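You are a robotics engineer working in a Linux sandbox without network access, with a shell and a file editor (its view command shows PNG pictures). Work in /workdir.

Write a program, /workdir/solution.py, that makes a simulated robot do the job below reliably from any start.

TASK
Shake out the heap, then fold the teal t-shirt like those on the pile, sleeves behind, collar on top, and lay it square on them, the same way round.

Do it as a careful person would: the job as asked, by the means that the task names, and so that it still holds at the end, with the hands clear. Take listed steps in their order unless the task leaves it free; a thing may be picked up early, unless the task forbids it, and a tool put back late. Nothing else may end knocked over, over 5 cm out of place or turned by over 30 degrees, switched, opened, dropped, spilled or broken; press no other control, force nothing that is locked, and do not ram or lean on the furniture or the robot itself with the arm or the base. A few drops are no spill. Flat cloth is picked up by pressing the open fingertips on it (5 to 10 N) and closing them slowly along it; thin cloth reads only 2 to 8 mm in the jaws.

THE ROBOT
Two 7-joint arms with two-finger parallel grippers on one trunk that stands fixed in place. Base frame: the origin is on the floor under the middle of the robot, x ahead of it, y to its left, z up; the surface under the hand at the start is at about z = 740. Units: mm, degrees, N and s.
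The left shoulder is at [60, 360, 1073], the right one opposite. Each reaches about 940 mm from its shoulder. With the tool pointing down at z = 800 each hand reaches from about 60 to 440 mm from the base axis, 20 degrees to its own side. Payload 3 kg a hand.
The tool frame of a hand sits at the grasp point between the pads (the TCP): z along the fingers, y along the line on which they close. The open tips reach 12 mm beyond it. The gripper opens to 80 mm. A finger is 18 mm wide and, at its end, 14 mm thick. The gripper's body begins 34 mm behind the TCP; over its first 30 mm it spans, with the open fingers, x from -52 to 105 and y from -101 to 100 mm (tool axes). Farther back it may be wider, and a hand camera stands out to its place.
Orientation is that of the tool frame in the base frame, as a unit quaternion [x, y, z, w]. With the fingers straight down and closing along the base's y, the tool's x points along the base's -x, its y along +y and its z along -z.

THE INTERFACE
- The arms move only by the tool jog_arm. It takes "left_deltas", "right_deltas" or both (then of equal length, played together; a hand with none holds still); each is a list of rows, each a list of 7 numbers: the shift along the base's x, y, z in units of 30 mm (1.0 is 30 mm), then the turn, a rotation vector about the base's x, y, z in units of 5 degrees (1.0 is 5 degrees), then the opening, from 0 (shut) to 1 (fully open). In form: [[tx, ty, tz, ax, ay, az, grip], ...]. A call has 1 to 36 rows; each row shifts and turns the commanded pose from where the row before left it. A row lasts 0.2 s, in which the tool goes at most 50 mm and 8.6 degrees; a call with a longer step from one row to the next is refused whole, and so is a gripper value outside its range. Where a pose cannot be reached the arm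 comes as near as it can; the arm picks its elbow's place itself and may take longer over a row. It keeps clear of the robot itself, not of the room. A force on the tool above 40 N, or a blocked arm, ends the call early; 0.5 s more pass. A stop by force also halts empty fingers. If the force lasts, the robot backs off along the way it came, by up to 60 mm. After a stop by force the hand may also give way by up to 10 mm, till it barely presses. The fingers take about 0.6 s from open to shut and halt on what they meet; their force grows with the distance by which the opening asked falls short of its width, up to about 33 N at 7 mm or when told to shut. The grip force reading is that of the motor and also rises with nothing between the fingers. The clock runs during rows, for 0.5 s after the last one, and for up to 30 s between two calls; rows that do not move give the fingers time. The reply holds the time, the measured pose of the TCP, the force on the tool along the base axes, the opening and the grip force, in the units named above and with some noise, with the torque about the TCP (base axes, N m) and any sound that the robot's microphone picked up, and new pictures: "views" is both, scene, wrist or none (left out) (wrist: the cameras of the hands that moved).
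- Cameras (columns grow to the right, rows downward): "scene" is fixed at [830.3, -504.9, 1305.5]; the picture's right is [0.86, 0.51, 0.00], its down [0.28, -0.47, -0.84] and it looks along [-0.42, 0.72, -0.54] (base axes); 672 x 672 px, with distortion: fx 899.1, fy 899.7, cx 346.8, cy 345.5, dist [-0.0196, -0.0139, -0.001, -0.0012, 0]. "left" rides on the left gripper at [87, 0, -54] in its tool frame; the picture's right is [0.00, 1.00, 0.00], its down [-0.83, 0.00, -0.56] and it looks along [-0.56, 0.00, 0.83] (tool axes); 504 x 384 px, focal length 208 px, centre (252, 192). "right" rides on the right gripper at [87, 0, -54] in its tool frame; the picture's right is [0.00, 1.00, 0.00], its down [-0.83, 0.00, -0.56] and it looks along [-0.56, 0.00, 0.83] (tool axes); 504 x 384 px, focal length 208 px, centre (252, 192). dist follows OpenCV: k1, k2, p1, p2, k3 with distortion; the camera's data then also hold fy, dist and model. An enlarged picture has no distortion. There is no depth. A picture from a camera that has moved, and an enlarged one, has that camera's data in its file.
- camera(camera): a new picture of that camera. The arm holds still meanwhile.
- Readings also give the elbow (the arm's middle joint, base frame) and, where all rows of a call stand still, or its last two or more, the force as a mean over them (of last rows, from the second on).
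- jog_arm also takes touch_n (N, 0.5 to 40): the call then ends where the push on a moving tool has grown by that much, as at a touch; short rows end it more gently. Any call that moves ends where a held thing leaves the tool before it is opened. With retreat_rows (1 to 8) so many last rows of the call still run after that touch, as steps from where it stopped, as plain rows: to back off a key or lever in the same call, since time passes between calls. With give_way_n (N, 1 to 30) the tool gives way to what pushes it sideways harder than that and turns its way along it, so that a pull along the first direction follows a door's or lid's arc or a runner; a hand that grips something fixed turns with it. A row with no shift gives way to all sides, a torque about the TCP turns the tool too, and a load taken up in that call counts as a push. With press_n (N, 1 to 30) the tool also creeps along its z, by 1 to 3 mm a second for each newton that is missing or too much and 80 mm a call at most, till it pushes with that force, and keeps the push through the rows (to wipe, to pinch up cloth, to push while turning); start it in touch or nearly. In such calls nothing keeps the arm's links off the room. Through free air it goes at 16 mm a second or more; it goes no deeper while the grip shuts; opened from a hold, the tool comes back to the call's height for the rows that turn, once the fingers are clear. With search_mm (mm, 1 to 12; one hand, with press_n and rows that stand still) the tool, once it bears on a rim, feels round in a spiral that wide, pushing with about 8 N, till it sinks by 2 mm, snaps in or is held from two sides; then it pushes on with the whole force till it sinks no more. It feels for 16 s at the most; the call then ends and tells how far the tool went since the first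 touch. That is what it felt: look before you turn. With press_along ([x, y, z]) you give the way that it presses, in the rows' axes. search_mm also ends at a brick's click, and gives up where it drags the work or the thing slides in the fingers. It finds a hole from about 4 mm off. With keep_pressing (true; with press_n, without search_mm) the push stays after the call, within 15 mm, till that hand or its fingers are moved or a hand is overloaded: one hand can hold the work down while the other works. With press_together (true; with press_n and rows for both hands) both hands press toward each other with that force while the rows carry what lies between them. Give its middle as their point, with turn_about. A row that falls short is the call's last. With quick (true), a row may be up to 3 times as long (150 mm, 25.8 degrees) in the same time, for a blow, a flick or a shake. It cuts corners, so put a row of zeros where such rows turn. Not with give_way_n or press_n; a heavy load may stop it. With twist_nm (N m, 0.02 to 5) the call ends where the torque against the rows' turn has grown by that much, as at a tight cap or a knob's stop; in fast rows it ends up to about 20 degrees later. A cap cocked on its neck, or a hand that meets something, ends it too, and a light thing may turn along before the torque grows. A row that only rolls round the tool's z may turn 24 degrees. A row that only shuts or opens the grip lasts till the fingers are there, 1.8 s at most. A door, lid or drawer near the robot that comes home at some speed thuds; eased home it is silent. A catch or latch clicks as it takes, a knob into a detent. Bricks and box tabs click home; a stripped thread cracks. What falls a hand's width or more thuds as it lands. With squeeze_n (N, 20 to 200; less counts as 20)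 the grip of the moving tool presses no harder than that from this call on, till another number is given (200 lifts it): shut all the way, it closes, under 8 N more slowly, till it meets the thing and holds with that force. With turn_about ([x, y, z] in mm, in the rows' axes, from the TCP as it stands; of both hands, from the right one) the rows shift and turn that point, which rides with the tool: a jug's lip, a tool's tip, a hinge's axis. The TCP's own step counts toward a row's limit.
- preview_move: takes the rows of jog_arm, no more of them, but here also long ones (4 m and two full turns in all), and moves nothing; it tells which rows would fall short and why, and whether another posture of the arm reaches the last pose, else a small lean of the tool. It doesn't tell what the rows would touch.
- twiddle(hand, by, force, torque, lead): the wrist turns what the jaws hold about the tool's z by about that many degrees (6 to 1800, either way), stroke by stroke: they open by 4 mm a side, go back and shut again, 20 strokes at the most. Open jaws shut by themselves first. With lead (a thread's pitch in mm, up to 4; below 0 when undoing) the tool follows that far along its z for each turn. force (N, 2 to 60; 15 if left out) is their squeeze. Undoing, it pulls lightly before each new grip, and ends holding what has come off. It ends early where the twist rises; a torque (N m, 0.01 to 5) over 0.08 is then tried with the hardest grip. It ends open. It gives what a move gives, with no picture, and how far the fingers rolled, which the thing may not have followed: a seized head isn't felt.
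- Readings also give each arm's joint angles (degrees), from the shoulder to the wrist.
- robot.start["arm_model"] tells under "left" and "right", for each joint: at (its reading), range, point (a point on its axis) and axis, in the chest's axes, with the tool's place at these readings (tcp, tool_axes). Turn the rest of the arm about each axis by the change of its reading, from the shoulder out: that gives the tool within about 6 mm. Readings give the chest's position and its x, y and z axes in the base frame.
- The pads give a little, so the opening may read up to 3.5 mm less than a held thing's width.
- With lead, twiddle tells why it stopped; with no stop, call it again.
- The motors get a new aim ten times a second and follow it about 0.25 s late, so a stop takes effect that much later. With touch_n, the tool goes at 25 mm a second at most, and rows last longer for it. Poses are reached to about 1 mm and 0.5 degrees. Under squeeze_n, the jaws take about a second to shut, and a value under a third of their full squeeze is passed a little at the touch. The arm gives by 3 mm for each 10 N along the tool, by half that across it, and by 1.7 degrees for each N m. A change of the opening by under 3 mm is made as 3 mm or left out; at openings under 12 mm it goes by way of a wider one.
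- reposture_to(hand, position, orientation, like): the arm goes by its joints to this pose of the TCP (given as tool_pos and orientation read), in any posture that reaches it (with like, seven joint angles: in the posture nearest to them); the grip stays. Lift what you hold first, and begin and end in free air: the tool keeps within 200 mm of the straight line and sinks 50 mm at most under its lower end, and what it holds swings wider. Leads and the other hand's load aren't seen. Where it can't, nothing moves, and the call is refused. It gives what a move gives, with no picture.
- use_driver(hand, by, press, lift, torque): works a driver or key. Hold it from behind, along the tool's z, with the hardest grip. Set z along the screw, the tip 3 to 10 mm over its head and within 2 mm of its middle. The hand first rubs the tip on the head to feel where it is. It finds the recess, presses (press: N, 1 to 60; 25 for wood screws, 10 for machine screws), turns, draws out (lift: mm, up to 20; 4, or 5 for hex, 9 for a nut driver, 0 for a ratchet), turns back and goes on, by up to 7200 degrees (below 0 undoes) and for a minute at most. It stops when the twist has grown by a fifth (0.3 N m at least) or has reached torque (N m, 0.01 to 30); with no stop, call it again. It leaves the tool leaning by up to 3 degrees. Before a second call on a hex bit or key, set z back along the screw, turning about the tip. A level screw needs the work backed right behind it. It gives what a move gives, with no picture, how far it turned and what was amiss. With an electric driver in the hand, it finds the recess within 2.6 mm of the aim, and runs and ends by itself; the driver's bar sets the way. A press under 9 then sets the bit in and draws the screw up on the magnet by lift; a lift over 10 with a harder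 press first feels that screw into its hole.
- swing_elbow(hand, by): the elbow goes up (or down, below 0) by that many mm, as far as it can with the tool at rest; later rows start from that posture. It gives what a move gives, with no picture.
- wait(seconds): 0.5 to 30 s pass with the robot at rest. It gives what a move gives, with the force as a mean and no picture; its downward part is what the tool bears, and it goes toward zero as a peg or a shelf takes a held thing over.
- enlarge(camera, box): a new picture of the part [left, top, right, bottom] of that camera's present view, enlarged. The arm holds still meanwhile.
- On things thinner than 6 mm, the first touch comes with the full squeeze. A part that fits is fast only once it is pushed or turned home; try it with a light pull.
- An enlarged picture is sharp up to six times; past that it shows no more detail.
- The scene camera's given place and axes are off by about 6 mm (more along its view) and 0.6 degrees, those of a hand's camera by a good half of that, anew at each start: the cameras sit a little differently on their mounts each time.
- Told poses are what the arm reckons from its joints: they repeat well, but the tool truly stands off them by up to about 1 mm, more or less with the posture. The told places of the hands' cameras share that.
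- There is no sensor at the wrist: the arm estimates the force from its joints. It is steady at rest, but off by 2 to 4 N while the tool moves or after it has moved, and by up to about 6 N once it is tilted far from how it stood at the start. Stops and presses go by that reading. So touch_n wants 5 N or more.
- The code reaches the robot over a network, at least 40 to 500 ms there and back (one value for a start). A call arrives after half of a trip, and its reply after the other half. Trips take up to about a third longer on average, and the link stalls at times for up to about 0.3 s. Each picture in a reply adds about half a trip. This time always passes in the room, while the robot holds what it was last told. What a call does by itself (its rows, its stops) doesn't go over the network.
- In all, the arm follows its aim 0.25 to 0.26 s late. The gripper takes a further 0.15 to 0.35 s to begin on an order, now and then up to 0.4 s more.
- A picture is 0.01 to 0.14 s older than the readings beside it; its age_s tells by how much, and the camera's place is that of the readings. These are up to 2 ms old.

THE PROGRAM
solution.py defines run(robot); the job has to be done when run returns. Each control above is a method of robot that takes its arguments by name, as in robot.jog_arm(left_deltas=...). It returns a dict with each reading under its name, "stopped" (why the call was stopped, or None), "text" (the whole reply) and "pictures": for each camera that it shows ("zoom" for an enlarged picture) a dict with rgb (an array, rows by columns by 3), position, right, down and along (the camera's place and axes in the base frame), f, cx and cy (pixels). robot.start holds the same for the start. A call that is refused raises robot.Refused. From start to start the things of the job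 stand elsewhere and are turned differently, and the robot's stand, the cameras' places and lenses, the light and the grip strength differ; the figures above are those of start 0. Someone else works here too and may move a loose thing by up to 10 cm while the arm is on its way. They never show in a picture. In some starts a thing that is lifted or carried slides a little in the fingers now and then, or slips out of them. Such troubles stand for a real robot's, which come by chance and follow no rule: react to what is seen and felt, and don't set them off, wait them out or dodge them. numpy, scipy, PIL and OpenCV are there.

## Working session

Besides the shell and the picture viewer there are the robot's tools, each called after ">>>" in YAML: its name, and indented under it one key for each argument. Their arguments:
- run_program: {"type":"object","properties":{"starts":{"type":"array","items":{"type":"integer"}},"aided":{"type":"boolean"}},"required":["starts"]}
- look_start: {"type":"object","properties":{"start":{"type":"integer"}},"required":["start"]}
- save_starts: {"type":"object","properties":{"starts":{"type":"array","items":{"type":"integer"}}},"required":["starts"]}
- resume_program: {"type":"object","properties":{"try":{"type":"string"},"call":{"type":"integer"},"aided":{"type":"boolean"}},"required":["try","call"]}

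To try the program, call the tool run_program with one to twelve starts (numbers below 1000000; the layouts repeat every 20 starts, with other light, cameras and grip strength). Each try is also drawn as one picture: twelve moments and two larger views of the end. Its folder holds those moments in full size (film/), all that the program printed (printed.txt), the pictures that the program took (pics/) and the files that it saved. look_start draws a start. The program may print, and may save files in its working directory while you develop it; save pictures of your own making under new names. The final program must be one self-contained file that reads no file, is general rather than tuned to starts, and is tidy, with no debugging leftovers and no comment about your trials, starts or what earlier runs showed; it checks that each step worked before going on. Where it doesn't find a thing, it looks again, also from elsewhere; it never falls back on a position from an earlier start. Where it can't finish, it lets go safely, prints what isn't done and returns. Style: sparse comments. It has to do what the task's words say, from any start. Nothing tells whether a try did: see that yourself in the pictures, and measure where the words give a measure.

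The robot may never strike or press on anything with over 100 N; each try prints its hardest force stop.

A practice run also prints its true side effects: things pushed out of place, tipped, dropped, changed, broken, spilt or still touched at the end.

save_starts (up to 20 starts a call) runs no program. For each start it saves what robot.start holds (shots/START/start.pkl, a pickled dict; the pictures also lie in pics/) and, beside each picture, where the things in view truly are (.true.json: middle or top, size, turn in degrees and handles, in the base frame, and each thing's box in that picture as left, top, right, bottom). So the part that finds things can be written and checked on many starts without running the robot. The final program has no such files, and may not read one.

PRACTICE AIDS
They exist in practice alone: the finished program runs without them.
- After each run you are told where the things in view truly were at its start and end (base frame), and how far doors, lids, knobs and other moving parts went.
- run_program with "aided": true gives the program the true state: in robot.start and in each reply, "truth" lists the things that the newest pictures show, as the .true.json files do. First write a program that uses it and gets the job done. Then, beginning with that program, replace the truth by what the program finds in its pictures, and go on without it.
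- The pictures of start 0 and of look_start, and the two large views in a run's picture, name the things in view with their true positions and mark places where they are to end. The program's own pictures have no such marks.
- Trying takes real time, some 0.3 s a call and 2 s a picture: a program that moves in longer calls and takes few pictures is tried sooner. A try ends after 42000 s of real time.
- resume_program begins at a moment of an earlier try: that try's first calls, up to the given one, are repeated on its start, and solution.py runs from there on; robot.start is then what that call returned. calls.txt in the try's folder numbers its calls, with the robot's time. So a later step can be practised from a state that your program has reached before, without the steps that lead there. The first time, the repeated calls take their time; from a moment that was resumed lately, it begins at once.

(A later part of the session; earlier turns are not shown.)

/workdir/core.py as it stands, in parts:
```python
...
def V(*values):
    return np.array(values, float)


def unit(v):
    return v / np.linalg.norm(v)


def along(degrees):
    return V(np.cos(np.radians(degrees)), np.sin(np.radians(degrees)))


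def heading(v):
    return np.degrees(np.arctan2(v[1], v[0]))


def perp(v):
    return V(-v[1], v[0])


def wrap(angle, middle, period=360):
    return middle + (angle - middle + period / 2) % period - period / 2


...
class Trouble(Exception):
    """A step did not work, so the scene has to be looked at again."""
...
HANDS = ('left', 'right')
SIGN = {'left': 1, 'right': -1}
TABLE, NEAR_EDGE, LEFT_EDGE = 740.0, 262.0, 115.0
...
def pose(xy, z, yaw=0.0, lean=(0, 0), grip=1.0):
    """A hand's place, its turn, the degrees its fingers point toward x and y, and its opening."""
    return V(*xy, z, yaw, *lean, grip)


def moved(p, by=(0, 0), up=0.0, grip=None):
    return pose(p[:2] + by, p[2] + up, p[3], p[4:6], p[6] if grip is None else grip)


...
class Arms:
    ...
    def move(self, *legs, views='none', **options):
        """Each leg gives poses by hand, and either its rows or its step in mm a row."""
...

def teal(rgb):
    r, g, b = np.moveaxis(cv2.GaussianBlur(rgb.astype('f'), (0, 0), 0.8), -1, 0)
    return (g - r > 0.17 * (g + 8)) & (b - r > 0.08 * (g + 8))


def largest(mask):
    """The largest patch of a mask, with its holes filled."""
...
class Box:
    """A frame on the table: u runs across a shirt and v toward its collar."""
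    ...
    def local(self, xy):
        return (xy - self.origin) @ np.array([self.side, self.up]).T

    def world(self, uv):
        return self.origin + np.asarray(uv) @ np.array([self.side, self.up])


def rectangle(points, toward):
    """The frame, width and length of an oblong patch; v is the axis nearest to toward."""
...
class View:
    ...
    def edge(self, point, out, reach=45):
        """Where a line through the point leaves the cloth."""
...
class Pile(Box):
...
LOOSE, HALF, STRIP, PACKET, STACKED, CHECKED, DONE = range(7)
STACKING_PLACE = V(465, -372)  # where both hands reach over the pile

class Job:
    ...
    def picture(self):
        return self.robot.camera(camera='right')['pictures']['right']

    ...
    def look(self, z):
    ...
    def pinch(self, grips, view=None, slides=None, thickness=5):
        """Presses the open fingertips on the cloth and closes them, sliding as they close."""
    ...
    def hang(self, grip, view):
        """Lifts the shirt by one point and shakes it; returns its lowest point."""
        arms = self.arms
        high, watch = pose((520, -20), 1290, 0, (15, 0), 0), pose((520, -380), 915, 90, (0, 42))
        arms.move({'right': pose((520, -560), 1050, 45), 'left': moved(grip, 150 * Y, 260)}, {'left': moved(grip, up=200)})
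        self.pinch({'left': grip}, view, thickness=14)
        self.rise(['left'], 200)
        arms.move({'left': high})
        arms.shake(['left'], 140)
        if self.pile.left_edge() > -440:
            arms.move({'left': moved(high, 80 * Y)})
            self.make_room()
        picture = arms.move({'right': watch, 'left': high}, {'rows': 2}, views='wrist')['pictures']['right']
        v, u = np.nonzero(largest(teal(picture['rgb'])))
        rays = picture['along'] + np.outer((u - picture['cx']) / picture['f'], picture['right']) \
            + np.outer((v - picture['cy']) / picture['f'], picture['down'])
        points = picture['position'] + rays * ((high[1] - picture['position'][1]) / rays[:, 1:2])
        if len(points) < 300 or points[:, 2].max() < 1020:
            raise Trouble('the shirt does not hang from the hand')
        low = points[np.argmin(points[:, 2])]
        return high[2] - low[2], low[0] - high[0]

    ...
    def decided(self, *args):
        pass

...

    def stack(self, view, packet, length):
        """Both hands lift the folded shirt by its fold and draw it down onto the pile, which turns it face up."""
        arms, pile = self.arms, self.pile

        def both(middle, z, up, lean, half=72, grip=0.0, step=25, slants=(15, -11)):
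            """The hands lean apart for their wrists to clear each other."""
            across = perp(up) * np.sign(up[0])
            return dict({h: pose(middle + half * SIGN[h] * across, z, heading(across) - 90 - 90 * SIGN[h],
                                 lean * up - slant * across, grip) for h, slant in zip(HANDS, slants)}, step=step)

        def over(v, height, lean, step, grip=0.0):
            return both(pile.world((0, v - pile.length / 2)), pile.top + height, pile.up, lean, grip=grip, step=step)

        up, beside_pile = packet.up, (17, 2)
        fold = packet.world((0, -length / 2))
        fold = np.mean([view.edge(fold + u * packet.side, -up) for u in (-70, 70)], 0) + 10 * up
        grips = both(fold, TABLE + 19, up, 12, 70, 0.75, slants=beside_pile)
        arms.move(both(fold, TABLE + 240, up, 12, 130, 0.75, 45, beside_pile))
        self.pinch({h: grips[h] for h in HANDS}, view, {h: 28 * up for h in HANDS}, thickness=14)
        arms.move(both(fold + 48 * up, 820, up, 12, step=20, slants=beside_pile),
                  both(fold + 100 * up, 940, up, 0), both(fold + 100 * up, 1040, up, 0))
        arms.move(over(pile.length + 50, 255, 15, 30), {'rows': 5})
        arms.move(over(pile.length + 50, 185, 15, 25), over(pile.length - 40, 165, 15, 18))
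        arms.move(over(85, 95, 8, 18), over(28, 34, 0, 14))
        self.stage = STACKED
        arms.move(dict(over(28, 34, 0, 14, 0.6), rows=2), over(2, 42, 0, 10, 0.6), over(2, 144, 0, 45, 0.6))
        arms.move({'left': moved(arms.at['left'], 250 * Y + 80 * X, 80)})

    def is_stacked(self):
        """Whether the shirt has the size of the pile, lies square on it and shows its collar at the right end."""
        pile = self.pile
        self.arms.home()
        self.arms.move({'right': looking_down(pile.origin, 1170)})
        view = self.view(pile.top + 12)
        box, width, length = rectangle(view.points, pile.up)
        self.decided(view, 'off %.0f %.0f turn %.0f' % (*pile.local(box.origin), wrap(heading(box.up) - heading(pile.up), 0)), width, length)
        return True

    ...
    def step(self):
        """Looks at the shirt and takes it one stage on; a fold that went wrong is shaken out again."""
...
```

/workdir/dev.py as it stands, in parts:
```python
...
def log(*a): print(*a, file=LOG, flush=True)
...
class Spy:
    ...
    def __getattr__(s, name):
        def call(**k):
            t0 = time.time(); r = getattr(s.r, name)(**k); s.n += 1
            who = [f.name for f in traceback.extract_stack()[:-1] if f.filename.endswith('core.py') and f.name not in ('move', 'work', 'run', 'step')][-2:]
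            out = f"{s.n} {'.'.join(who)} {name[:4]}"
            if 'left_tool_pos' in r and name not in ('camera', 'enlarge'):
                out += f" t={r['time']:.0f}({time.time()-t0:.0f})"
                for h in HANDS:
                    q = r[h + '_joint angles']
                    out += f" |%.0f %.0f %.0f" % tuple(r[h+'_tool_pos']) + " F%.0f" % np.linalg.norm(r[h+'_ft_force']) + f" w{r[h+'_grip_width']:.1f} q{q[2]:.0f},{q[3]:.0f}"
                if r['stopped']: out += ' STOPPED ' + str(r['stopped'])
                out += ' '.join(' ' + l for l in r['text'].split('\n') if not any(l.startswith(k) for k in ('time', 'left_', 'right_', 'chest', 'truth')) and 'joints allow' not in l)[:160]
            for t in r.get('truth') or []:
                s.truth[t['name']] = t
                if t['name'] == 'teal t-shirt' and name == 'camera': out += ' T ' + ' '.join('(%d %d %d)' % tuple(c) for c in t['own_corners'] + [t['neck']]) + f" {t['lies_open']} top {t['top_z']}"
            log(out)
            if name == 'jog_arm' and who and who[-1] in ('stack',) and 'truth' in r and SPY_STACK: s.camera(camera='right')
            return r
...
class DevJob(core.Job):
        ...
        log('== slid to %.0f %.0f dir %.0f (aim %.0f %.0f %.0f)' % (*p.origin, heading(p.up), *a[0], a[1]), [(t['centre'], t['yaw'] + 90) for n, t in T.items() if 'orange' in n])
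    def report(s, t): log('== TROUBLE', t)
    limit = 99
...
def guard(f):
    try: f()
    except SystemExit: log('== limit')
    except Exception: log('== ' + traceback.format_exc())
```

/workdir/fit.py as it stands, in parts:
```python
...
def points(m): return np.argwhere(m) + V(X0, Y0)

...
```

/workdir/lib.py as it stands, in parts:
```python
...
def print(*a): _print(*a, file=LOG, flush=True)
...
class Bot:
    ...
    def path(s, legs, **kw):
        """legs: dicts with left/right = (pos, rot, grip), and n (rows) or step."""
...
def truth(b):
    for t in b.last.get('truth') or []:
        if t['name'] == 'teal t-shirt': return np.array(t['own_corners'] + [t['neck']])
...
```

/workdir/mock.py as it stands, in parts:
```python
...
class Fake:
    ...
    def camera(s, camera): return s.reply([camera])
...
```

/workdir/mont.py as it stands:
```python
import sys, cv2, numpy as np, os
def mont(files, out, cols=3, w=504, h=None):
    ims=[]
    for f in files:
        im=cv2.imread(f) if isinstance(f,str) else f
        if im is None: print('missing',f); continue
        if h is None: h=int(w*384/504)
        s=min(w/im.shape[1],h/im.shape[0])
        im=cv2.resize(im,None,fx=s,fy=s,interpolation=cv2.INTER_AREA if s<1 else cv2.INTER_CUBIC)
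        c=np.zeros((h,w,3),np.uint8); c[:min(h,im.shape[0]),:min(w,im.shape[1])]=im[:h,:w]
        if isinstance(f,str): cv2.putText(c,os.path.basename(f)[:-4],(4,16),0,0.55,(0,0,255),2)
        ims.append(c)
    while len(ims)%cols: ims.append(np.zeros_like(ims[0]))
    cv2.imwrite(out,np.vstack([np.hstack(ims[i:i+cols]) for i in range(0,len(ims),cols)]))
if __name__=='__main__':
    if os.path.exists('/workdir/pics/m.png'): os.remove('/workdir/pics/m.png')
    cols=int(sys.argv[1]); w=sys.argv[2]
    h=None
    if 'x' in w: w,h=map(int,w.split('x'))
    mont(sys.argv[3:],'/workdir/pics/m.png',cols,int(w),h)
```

View /workdir/pics/m.png

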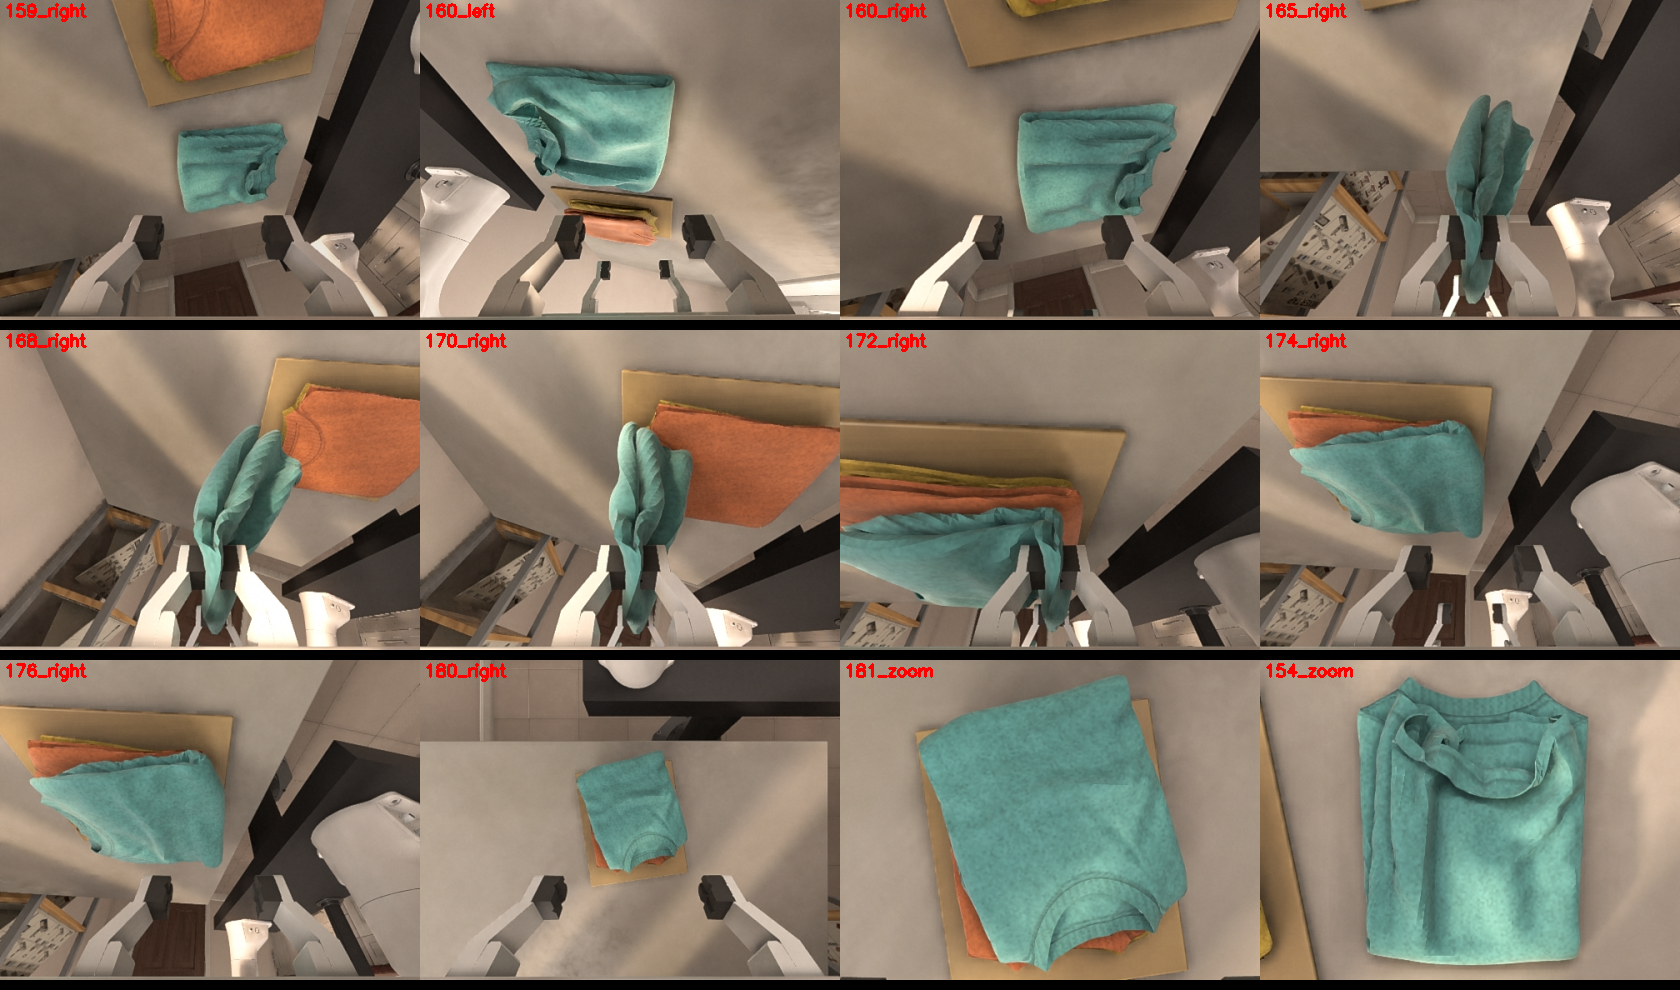

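```bash
cd /workdir && cat > solution.py <<'EOF'
import sys; sys.path.insert(0, '/workdir')
from dev import *
LEAN, OPEN, INSET, SLIDE, SL = 12, 60, 10, 28, (17, 2)
exec(open('/workdir/par.py').read())
def run(robot):
    j = DevJob(Spy(robot)); arms = j.arms
    def snap(tag):
        for c in ('left', 'right', 'scene'): r = j.robot.camera(camera=c); T = j.robot.truth['teal t-shirt']
        m = (arms.at['left'][:3] + arms.at['right'][:3]) / 2
        log('==', tag, 'neck', np.round(T['neck'] - m), 'hems', np.round(T['own_corners'][0] - m), np.round(T['own_corners'][1] - m), 'top', round(T['top_z'] - m[2]), 'w', [r[h + '_grip_width'] for h in HANDS])
    def f():
        j.pile = Pile(Box(V(459, -377), along(10.8)), 186.4, 227, 790.5)
        view = j.look(TABLE + 20); packet, width, length = rectangle(view.points, -X)
        def both(middle, z, up, lean, half=72, grip=0.0, step=25, slants=(15, -11)):
            across = perp(up) * np.sign(up[0])
            return dict({h: pose(middle + half * SIGN[h] * across, z, heading(across) - 90 - 90 * SIGN[h],
                                 lean * up - slant * across, grip) for h, slant in zip(HANDS, slants)}, step=step)
        up = packet.up
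        fold = packet.world((0, -length / 2))
        fold = np.mean([view.edge(fold + u * packet.side, -up) for u in (-70, 70)], 0) + INSET * up
        grips = both(fold, TABLE + 19, up, LEAN, 70, OPEN / 80, slants=SL)
        arms.move(both(fold, TABLE + 240, up, LEAN, 130, OPEN / 80, 45, SL))
        j.pinch({h: grips[h] for h in HANDS}, view, {h: SLIDE * up for h in HANDS}, thickness=14)
        arms.move(both(fold + 48 * up, 820, up, 12, step=20, slants=SL), both(fold + 100 * up, 940, up, 0, slants=SL), both(fold + 100 * up, 1040, up, 0, slants=SL), {'rows': 3})
        snap('lifted')
        arms.move(both(fold + 100 * up, 1040, up, 0), {'rows': 3})
        snap('turned')
    guard(f)
EOF
echo "" > par.py
```

```text
(no output)
```

>>> resume_program:
  try: "024_start6"
  call: 109
  aided: true

```text
start 6: the program ran to its end; ended at 261 s after 12 calls; force stops 0; side effects: pile board was pushed out of place; tee is still touched; picture: runs/027_start6/film.png
truly, at the start (base frame, mm): teal t-shirt middle [493.0, -141.0, 772.0], its own corners (two of the hem, then the upper outer ends) [[414.0, -145.0, 741.0], [486.0, -137.0, 741.0], [542.0, -239.0, 741.0], [438.0, -64.0, 741.0]], the middle of its top edge [577.0, -163.0, 745.0], 20% lying open
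truly, at the end (base frame, mm): teal t-shirt middle [430.0, -90.0, 955.0], its own corners (two of the hem, then the upper outer ends) [[417.0, -45.0, 862.0], [395.0, -162.0, 857.0], [438.0, -97.0, 952.0], [424.0, -39.0, 897.0]], the middle of its top edge [434.0, -96.0, 830.0], 10% lying open; folded orange t-shirt middle [461.0, -378.0, 779.0], turned -81.0 degrees; folded yellow t-shirt middle [465.0, -371.0, 758.0], turned -83.0 degrees; beige laundry board middle [465.0, -373.0, 744.0], turned -82.0 degrees
```

```bash
cd /workdir; d=$(ls -d runs/027*); grep '^==\|pinch' $d/log.txt | cut -c1-200; python mont.py 3 504x400 $(ls $d/pics/*.png | tail -6); echo "LEAN, OPEN, INSET, SLIDE = 8, 52, 8, 24" > par.py
```

```text
5 pinch jog_ t=250(3) |538 -22 884 F2 w58.8 q15,113 |539 -162 885 F2 w59.0 q6,124
6 pinch jog_ t=252(7) |538 -21 773 F3 w58.8 q20,111 |539 -162 773 F2 w59.0 q6,123
7 pinch jog_ t=255(31) |536 -25 762 F12 w59.8 q20,111 |536 -162 760 F7 w60.3 q6,124
8 pinch jog_ t=257(36) |509 -27 761 F8 w8.1 q22,116 |508 -161 759 F4 w8.1 q6,129
== Traceback (most recent call last):
```

View /workdir/pics/m.png

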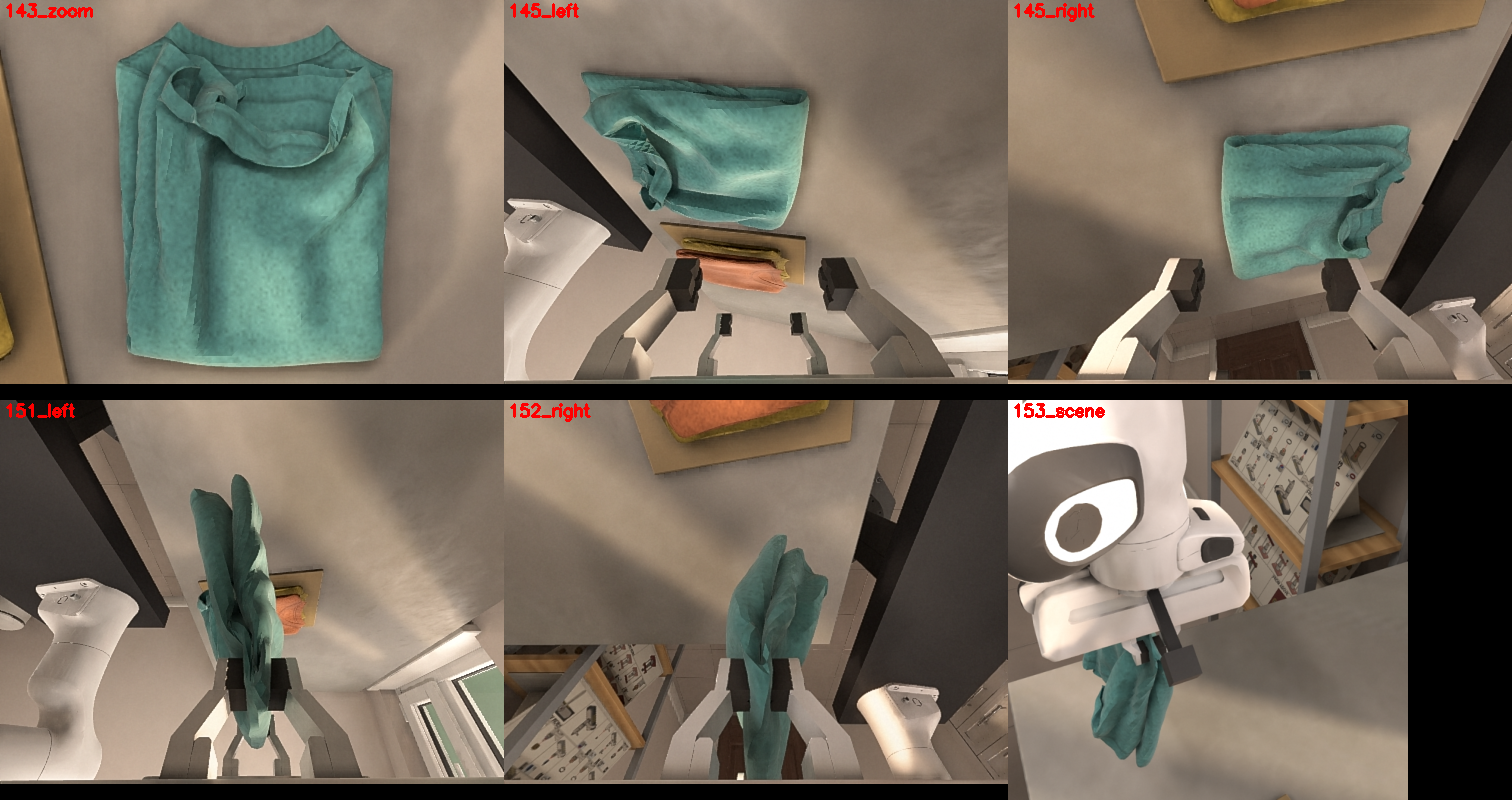

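```bash
cd /workdir; tail -12 runs/027_start6/log.txt | cut -c1-200; cat par.py; cat runs/027_start6/pics/151_left.json; grep -h 'stack.pinch' runs/021_start*/log.txt | awk 'NR%4==0' | cut -c1-130
```

```text
== Traceback (most recent call last):
  File "/workdir/dev.py", line 63, in guard
    try: f()
         ~^^
  File "solution.py", line 25, in f
    snap('lifted')
    ~~~~^^^^^^^^^^
  File "solution.py", line 10, in snap
    log('==', tag, 'neck', np.round(T['neck'] - m), 'hems', np.round(T['own_corners'][0] - m), np.round(T['own_corners'][1] - m), 'top', round(T['top_z'] - m[2]), 'w', [r[h + '_grip_width'] for h in H
                                                                                                                                                                         ~^^^^^^^^^^^^^^^^^^^
KeyError: 'left_grip_width'

LEAN, OPEN, INSET, SLIDE = 8, 52, 8, 24
{"position": [436.2, 80.1, 1062.3], "right": [0.9999, -0.002, -0.0122], "down": [0.0082, -0.6292, 0.7772], "along": [-0.0092, -0.7772, -0.6292], "f": 207.5, "cx": 252.0, "cy": 192.0, "age_s": 0.029}88 stack.pinch jog_ t=185(68) |560 300 1080 F2 w80.0 q-2,126 |543 -93 760 F4 w4.8 q0,129
101 stack.pinch jog_ t=226(47) |559 299 1081 F2 w80.0 q-3,126 |549 -99 759 F2 w3.6 q0,128
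100 stack.pinch jog_ t=262(49) |559 300 1080 F1 w79.6 q12,126 |549 -97 766 F2 w3.2 q-1,129
89 stack.pinch jog_ t=217(68) |560 301 1080 F2 w80.1 q-0,126 |534 -89 757 F6 w8.3 q-2,129
148 stack.pinch jog_ t=329(41) |559 299 1081 F1 w80.0 q-3,126 |550 -69 759 F5 w4.0 q-7,127 stops so far: 1, the hardest at 40 N
111 stack.pinch jog_ t=273(56) |561 300 1080 F1 w80.0 q-5,126 |553 -102 756 F4 w3.5 q-1,128
100 stack.pinch jog_ t=263(67) |560 298 1080 F1 w79.5 q11,126 |549 -79 761 F4 w4.0 q-0,126
98 stack.pinch jog_ t=234(52) |560 301 1081 F1 w80.0 q17,126 |553 -85 759 F3 w4.7 q-7,128
```

```bash
cd /workdir && python - <<'EOF'
s = open('core.py').read()
s = s.replace('''def teal(rgb):''', '''def teal_points(picture, axis, at):
    """Where the rays to the shirt meet the plane on which that coordinate has that value."""
    v, u = np.nonzero(largest(teal(picture['rgb'])))
    rays = picture['along'] + np.outer((u - picture['cx']) / picture['f'], picture['right']) \\
        + np.outer((v - picture['cy']) / picture['f'], picture['down'])
    gap = at - picture['position'][axis]
    rays = rays[rays[:, axis] * np.sign(gap) > 0.1]
    if len(rays) < 300:
        raise Trouble('the shirt does not hang where it should')
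    return picture['position'] + rays * gap / rays[:, [axis]]


def teal(rgb):''')
a = s.index("        v, u = np.nonzero(largest(teal(picture['rgb'])))\n        rays = picture['along'] + np.outer((u - picture['cx']) / picture['f'], picture['right']) \\\n            +"); b = s.index("            raise Trouble('the shirt does not hang from the hand')")
s = s[:a] + "        points = teal_points(picture, 1, high[1])\n        if points[:, 2].max() < 1020:\n" + s[b:]
a = s.index("    def stack(self"); b = s.index("    def is_stacked")
s = s[:a] + '''    def swing(self, pictures):
        """How far the lower end of the folded shirt hangs to the left of the hands' middle."""
        left, right = (self.arms.at[h][:3] for h in HANDS)
        middle, across = (left + right) / 2, unit((left - right)[:2])
        sides = [SIGN[h] * np.percentile(SIGN[h] * (teal_points(pictures[h], 2, middle[2] - 168) - middle)[:, :2] @ across, 99.8)
                 for h in HANDS]
        self.swung(sides)
        return np.mean(sides)

    def swung(self, sides):
        pass

    def stack(self, view, packet, length):
        """Both hands lift the folded shirt by its fold and draw it down onto the pile, which turns it face up."""
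        arms, pile = self.arms, self.pile
        bite = 0.0  # how much deeper than the mean the left hand holds the fold

        def both(middle, z, up, lean, half=72, grip=0.0, step=25, slants=(15, -11), trail=-90):
            """The hands lean apart for their wrists to clear each other; the shirt trails at that angle to up."""
            across = perp(up) * np.sign(up[0])
            ahead, above = bite * along(trail)
            return dict({h: pose(middle + SIGN[h] * (half * across + ahead * up), z + SIGN[h] * above,
                                 heading(across) - 90 - 90 * SIGN[h], lean * up - slant * across, grip)
                         for h, slant in zip(HANDS, slants)}, step=step)

        def over(v, height, lean, step, trail, grip=0.0):
            return both(pile.world((0, v - pile.length / 2)), pile.top + height, pile.up, lean, grip=grip, step=step, trail=trail)

        up, beside_pile = packet.up, (17, 2)
        fold = packet.world((0, -length / 2))
        fold = np.mean([view.edge(fold + u * packet.side, -up) for u in (-70, 70)], 0) + P['inset'] * up
        grips = both(fold, TABLE + 19, up, P['lean'], 70, P['open'] / 80, slants=beside_pile)
        arms.move(both(fold, TABLE + 240, up, 12, 130, 0.75, 45, beside_pile))
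        self.pinch({h: grips[h] for h in HANDS}, view, {h: P['slide'] * up for h in HANDS}, thickness=14)
        arms.move(both(fold + 48 * up, 820, up, 12, step=20, slants=beside_pile), both(fold + 100 * up, 940, up, 0))
        for _ in range(2):
            reply = arms.move(both(fold + 100 * up, 1030, up, 0), {'rows': 4}, views='wrist')
            swing = self.swing(reply['pictures'])
            bite = np.clip(bite + 0.5 * swing, -14, 14)
            if abs(swing) < 5:
                break
        arms.move(over(pile.length + 50, 255, 15, 30, -90), {'rows': 5})
        arms.move(over(pile.length + 50, 185, 15, 25, -90), over(pile.length - 40, 165, 15, 18, -75))
        arms.move(over(95, 95, 8, 18, -35), over(P['v'], 34, 0, 14, 0))
        self.stage = STACKED
        arms.move(dict(over(P['v'], 34, 0, 14, 0, 0.6), rows=2), over(P['v'] - 26, 42, 0, 10, 0, 0.6), over(P['v'] - 26, 144, 0, 45, 0, 0.6))
        arms.move({'left': moved(arms.at['left'], 250 * Y + 80 * X, 80)})

''' + s[b:]
s = s.replace("STACKING_PLACE = V(465, -372)", "P = dict(lean=8, open=52, inset=8, slide=24, v=34)\nSTACKING_PLACE = V(465, -372)")
s = s.replace("""        self.decided(view, 'off %.0f %.0f turn %.0f' % (*pile.local(box.origin), wrap(heading(box.up) - heading(pile.up), 0)), width, length)""",
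"""        uv = pile.local(view.points)
        over = np.r_[-np.percentile(uv, 0.1, 0), np.percentile(uv, 99.9, 0)] - np.tile([pile.width, pile.length], 2) / 2
        self.decided(view, 'off %.0f %.0f turn %.0f' % (*pile.local(box.origin), wrap(heading(box.up) - heading(pile.up), 0)), width, length, 'over l/near/r/far %.0f %.0f %.0f %.0f' % tuple(over))""")
open('core.py', 'w').write(s)
d = open('dev.py').read()
d = d.replace("    def report(s, t)", '''    def swung(s, sides):
        T = s.robot.truth.get('teal t-shirt'); m = (s.arms.at['left'][:3] + s.arms.at['right'][:3]) / 2
        log('== swing %.1f sides %.0f %.0f w %.1f %.1f' % (np.mean(sides), *sides, *[s.arms.reply[h + '_grip_width'] for h in HANDS]), T and np.round(T['neck'] - m))
    def report(s, t)''')
open('dev.py', 'w').write(d)
EOF
cat > solution.py <<'EOF'
import sys; sys.path.insert(0, '/workdir')
from dev import *
def run(robot):
    j = DevJob(Spy(robot)); a = j.arms
    def f():
        j.pile = Pile(Box(V(459, -377), along(10.8)), 186.4, 227, 790.5); j.stage = PACKET; j.up = -X
        j.step(); j.is_stacked()
    guard(f)
EOF
python - <<'EOF'
import json, cv2, numpy as np, glob
from core import *
def load(f):
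    p = {k: np.array(v) for k, v in json.load(open(f + '.json')).items()}; p['rgb'] = cv2.imread(f + '.png')[..., ::-1]; return p
for f, h, m in (('027_start6/pics/151_left', 'left', V(437, -92, 1037)), ('027_start6/pics/152_right', 'right', V(437, -92, 1037)), ('026_start6/pics/165_right', 'right', V(437, -91.5, 1036.5)), ('024_start6/pics/117_right', 'right', V(437, -91.5, 1037))):
    print(f, SIGN[h] * np.percentile(SIGN[h] * (teal_points(load('runs/' + f), 2, m[2] - 168) - m)[:, 1], 99.8))
EOF
R=/workdir/runs; STAGE=2 UP=1 python mock.py $R/021_start21/top04.png $R/021_start21/top05.png $R/021_start21/top05.png $R/021_start21/top05.png | tail -20
```

```text
027_start6/pics/151_left 78.9191433652617
027_start6/pics/152_right -74.73122833746602
026_start6/pics/165_right -56.712812549753245
== top00 area 87 208.6 427.4
== top01 area 41 201.6 217.4
== slid to 465 -372 dir 8 (aim 465 -372 8) []
== top02 area 41 201.6 217.4
== swing 0.8 sides 129 -128 w 3.0 3.0 None
== top03 area 33 off -222 162 turn -7 180.6 195.1 over l/near/r/far 223 -176 -221 151
== slid to 462 -572 dir 5 (aim 462 -572 5) []
== slid to 462 -572 dir 5 (aim 462 -572 5) []Traceback (most recent call last):
  File "<stdin>", line 6, in <module>
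  File "<stdin>", line 4, in load
FileNotFoundError: [Errno 2] No such file or directory: 'runs/024_start6/pics/117_right.json'
```

>>> resume_program:
  try: "024_start6"
  call: 109
  aided: true

```text
start 6: the program ran to its end; ended at 286 s after 32 calls; force stops 0; side effects: pile board was pushed out of place; picture: runs/028_start6/film.png
truly, at the start (base frame, mm): teal t-shirt middle [493.0, -141.0, 772.0], its own corners (two of the hem, then the upper outer ends) [[414.0, -145.0, 741.0], [486.0, -137.0, 741.0], [542.0, -239.0, 741.0], [438.0, -64.0, 741.0]], the middle of its top edge [577.0, -163.0, 745.0], 20% lying open
truly, at the end (base frame, mm): teal t-shirt middle [440.0, -378.0, 804.0], its own corners (two of the hem, then the upper outer ends) [[511.0, -286.0, 796.0], [519.0, -436.0, 791.0], [449.0, -387.0, 811.0], [502.0, -304.0, 799.0]], the middle of its top edge [565.0, -370.0, 791.0], 31% lying open; folded orange t-shirt middle [461.0, -378.0, 779.0], turned -81.0 degrees; folded yellow t-shirt middle [465.0, -371.0, 758.0], turned -83.0 degrees; beige laundry board middle [465.0, -373.0, 744.0], turned -82.0 degrees
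```

```bash
cd /workdir; d=$(ls -d runs/028*); grep '^==\|pinch' $d/log.txt | cut -c1-200; grep 'stack came' $d/log.txt | cut -c1-150; python mont.py 4 420x330 $(ls $d/pics/*.png | tail -12)
```

```text
== top00 area 38 185.0 217.9
8 stack.pinch jog_ t=252(2) |540 -22 885 F1 w51.7 q14,116 |541 -162 884 F2 w52.0 q5,127
9 stack.pinch jog_ t=254(11) |540 -22 772 F2 w51.7 q18,113 |541 -161 773 F1 w52.0 q4,126
10 stack.pinch jog_ t=256(36) |539 -26 759 F8 w51.5 q18,112 |538 -162 758 F9 w51.2 q4,126
11 stack.pinch jog_ t=259(57) |516 -27 761 F8 w8.1 q19,116 |517 -160 759 F8 w7.0 q5,130
== swing 9.6 sides 95 -76 w 7.5 6.8 [  12.    6. -213.]
== swing 5.9 sides 88 -76 w 7.5 6.8 [  15.   -4. -211.]
== top01 area 43 off -1 -6 turn 0 196.0 234.8 over l/near/r/far 6 10 6 -0
7 stack came T (351 -51 747) (339 -153 760) (448 -100 756) (401 -35 750) (335 -94 742) 0.28 top 790.0
13 stack came T (422 -15 763) (383 -152 763) (431 -99 842) (430 -25 784) (409 -82 742) 0.1 top 950.0
15 stack came T (428 -13 856) (383 -151 859) (438 -98 934) (432 -27 875) (453 -86 817) 0.1 top 1044.0
17 stack came T (427 -14 852) (381 -155 863) (438 -101 937) (430 -28 871) (456 -96 819) 0.1 top 1048.0
19 stack came T (595 -271 861) (588 -423 876) (625 -355 953) (599 -286 881) (645 -354 835) 0.11 top 1067.0
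21 stack came T (555 -280 782) (547 -424 791) (539 -370 864) (551 -298 797) (593 -364 753) 0.14 top 976.0
23 stack came T (510 -286 796) (520 -436 791) (448 -387 809) (501 -304 799) (565 -368 791) 0.28 top 838.0
25 stack came T (511 -286 796) (519 -436 791) (449 -387 811) (502 -304 799) (565 -370 791) 0.31 top 831.0
27 stack came T (511 -286 796) (519 -436 791) (449 -387 811) (502 -304 799) (565 -370 791) 0.31 top 831.0
```

View /workdir/pics/m.png

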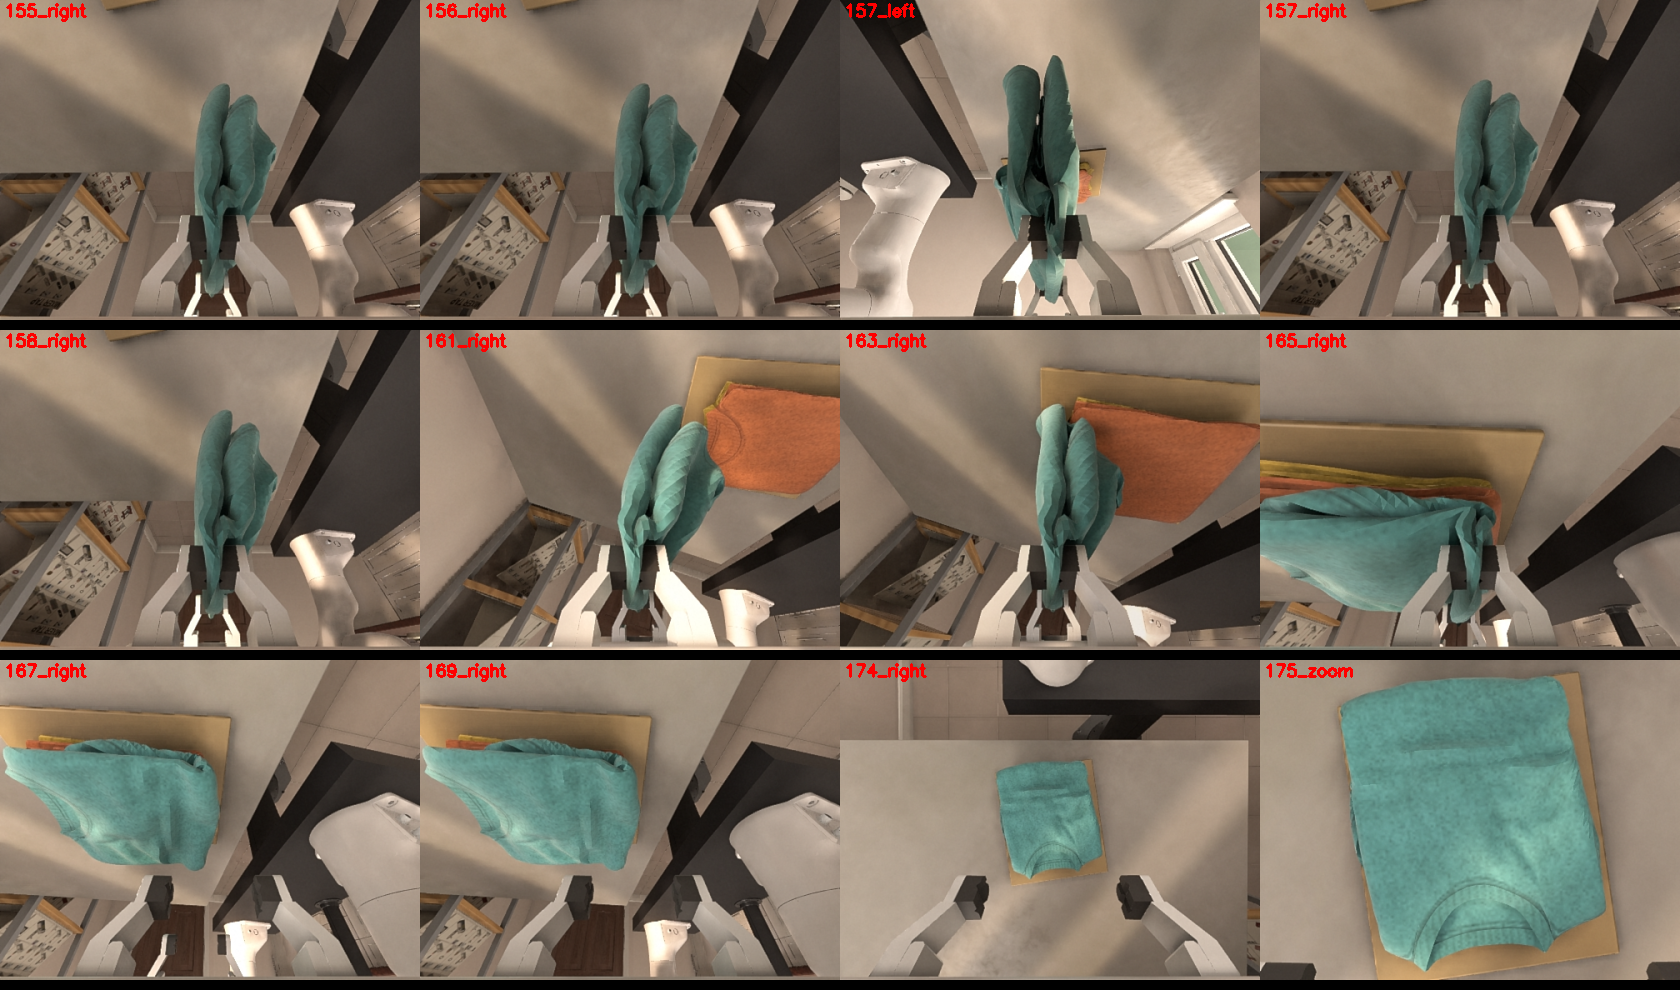

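```bash
cd /workdir && sed -i 's/slide=24, v=34)/slide=24, v=37)/' core.py && cat > solution.py <<'EOF'
import sys; sys.path.insert(0, '/workdir')
from dev import *
def run(robot):
    j = DevJob(Spy(robot)); j.limit = 14
    guard(j.work)
EOF
cp core.py core_v2.py; R=/workdir/runs; python mock.py $R/021_start22/top00.png $R/021_start22/top01.png $R/021_start22/top02.png $R/020_start6/top00.png $R/020_start6/top01.png $R/020_start6/top02.png 2>&1 | tail -12
```

```text
== top00 area 28 fit inf o=-220,0 up=0 fold 90 -280 False False
== hang [435.  46.]
== top01 area 88 fit 0.071 o=249,15 up=-46 fold 135 113 False True
== top02 area 95 fit 0.079 o=644,-171 up=170 fold -80 -283 True True
== top03 area 143 fit 0.029 o=751,-90 up=-179 fold 90 -280 spread
== front False
== top04 area 104 fit 0.027 o=747,-83 up=-178 fold -174 -97
== top05 area 68 163.1 429.5
== top06 area 68 fit 0.110 o=321,-30 up=5 fold 0 0 False False
== hang [435.  46.]
== limit
== limit
```

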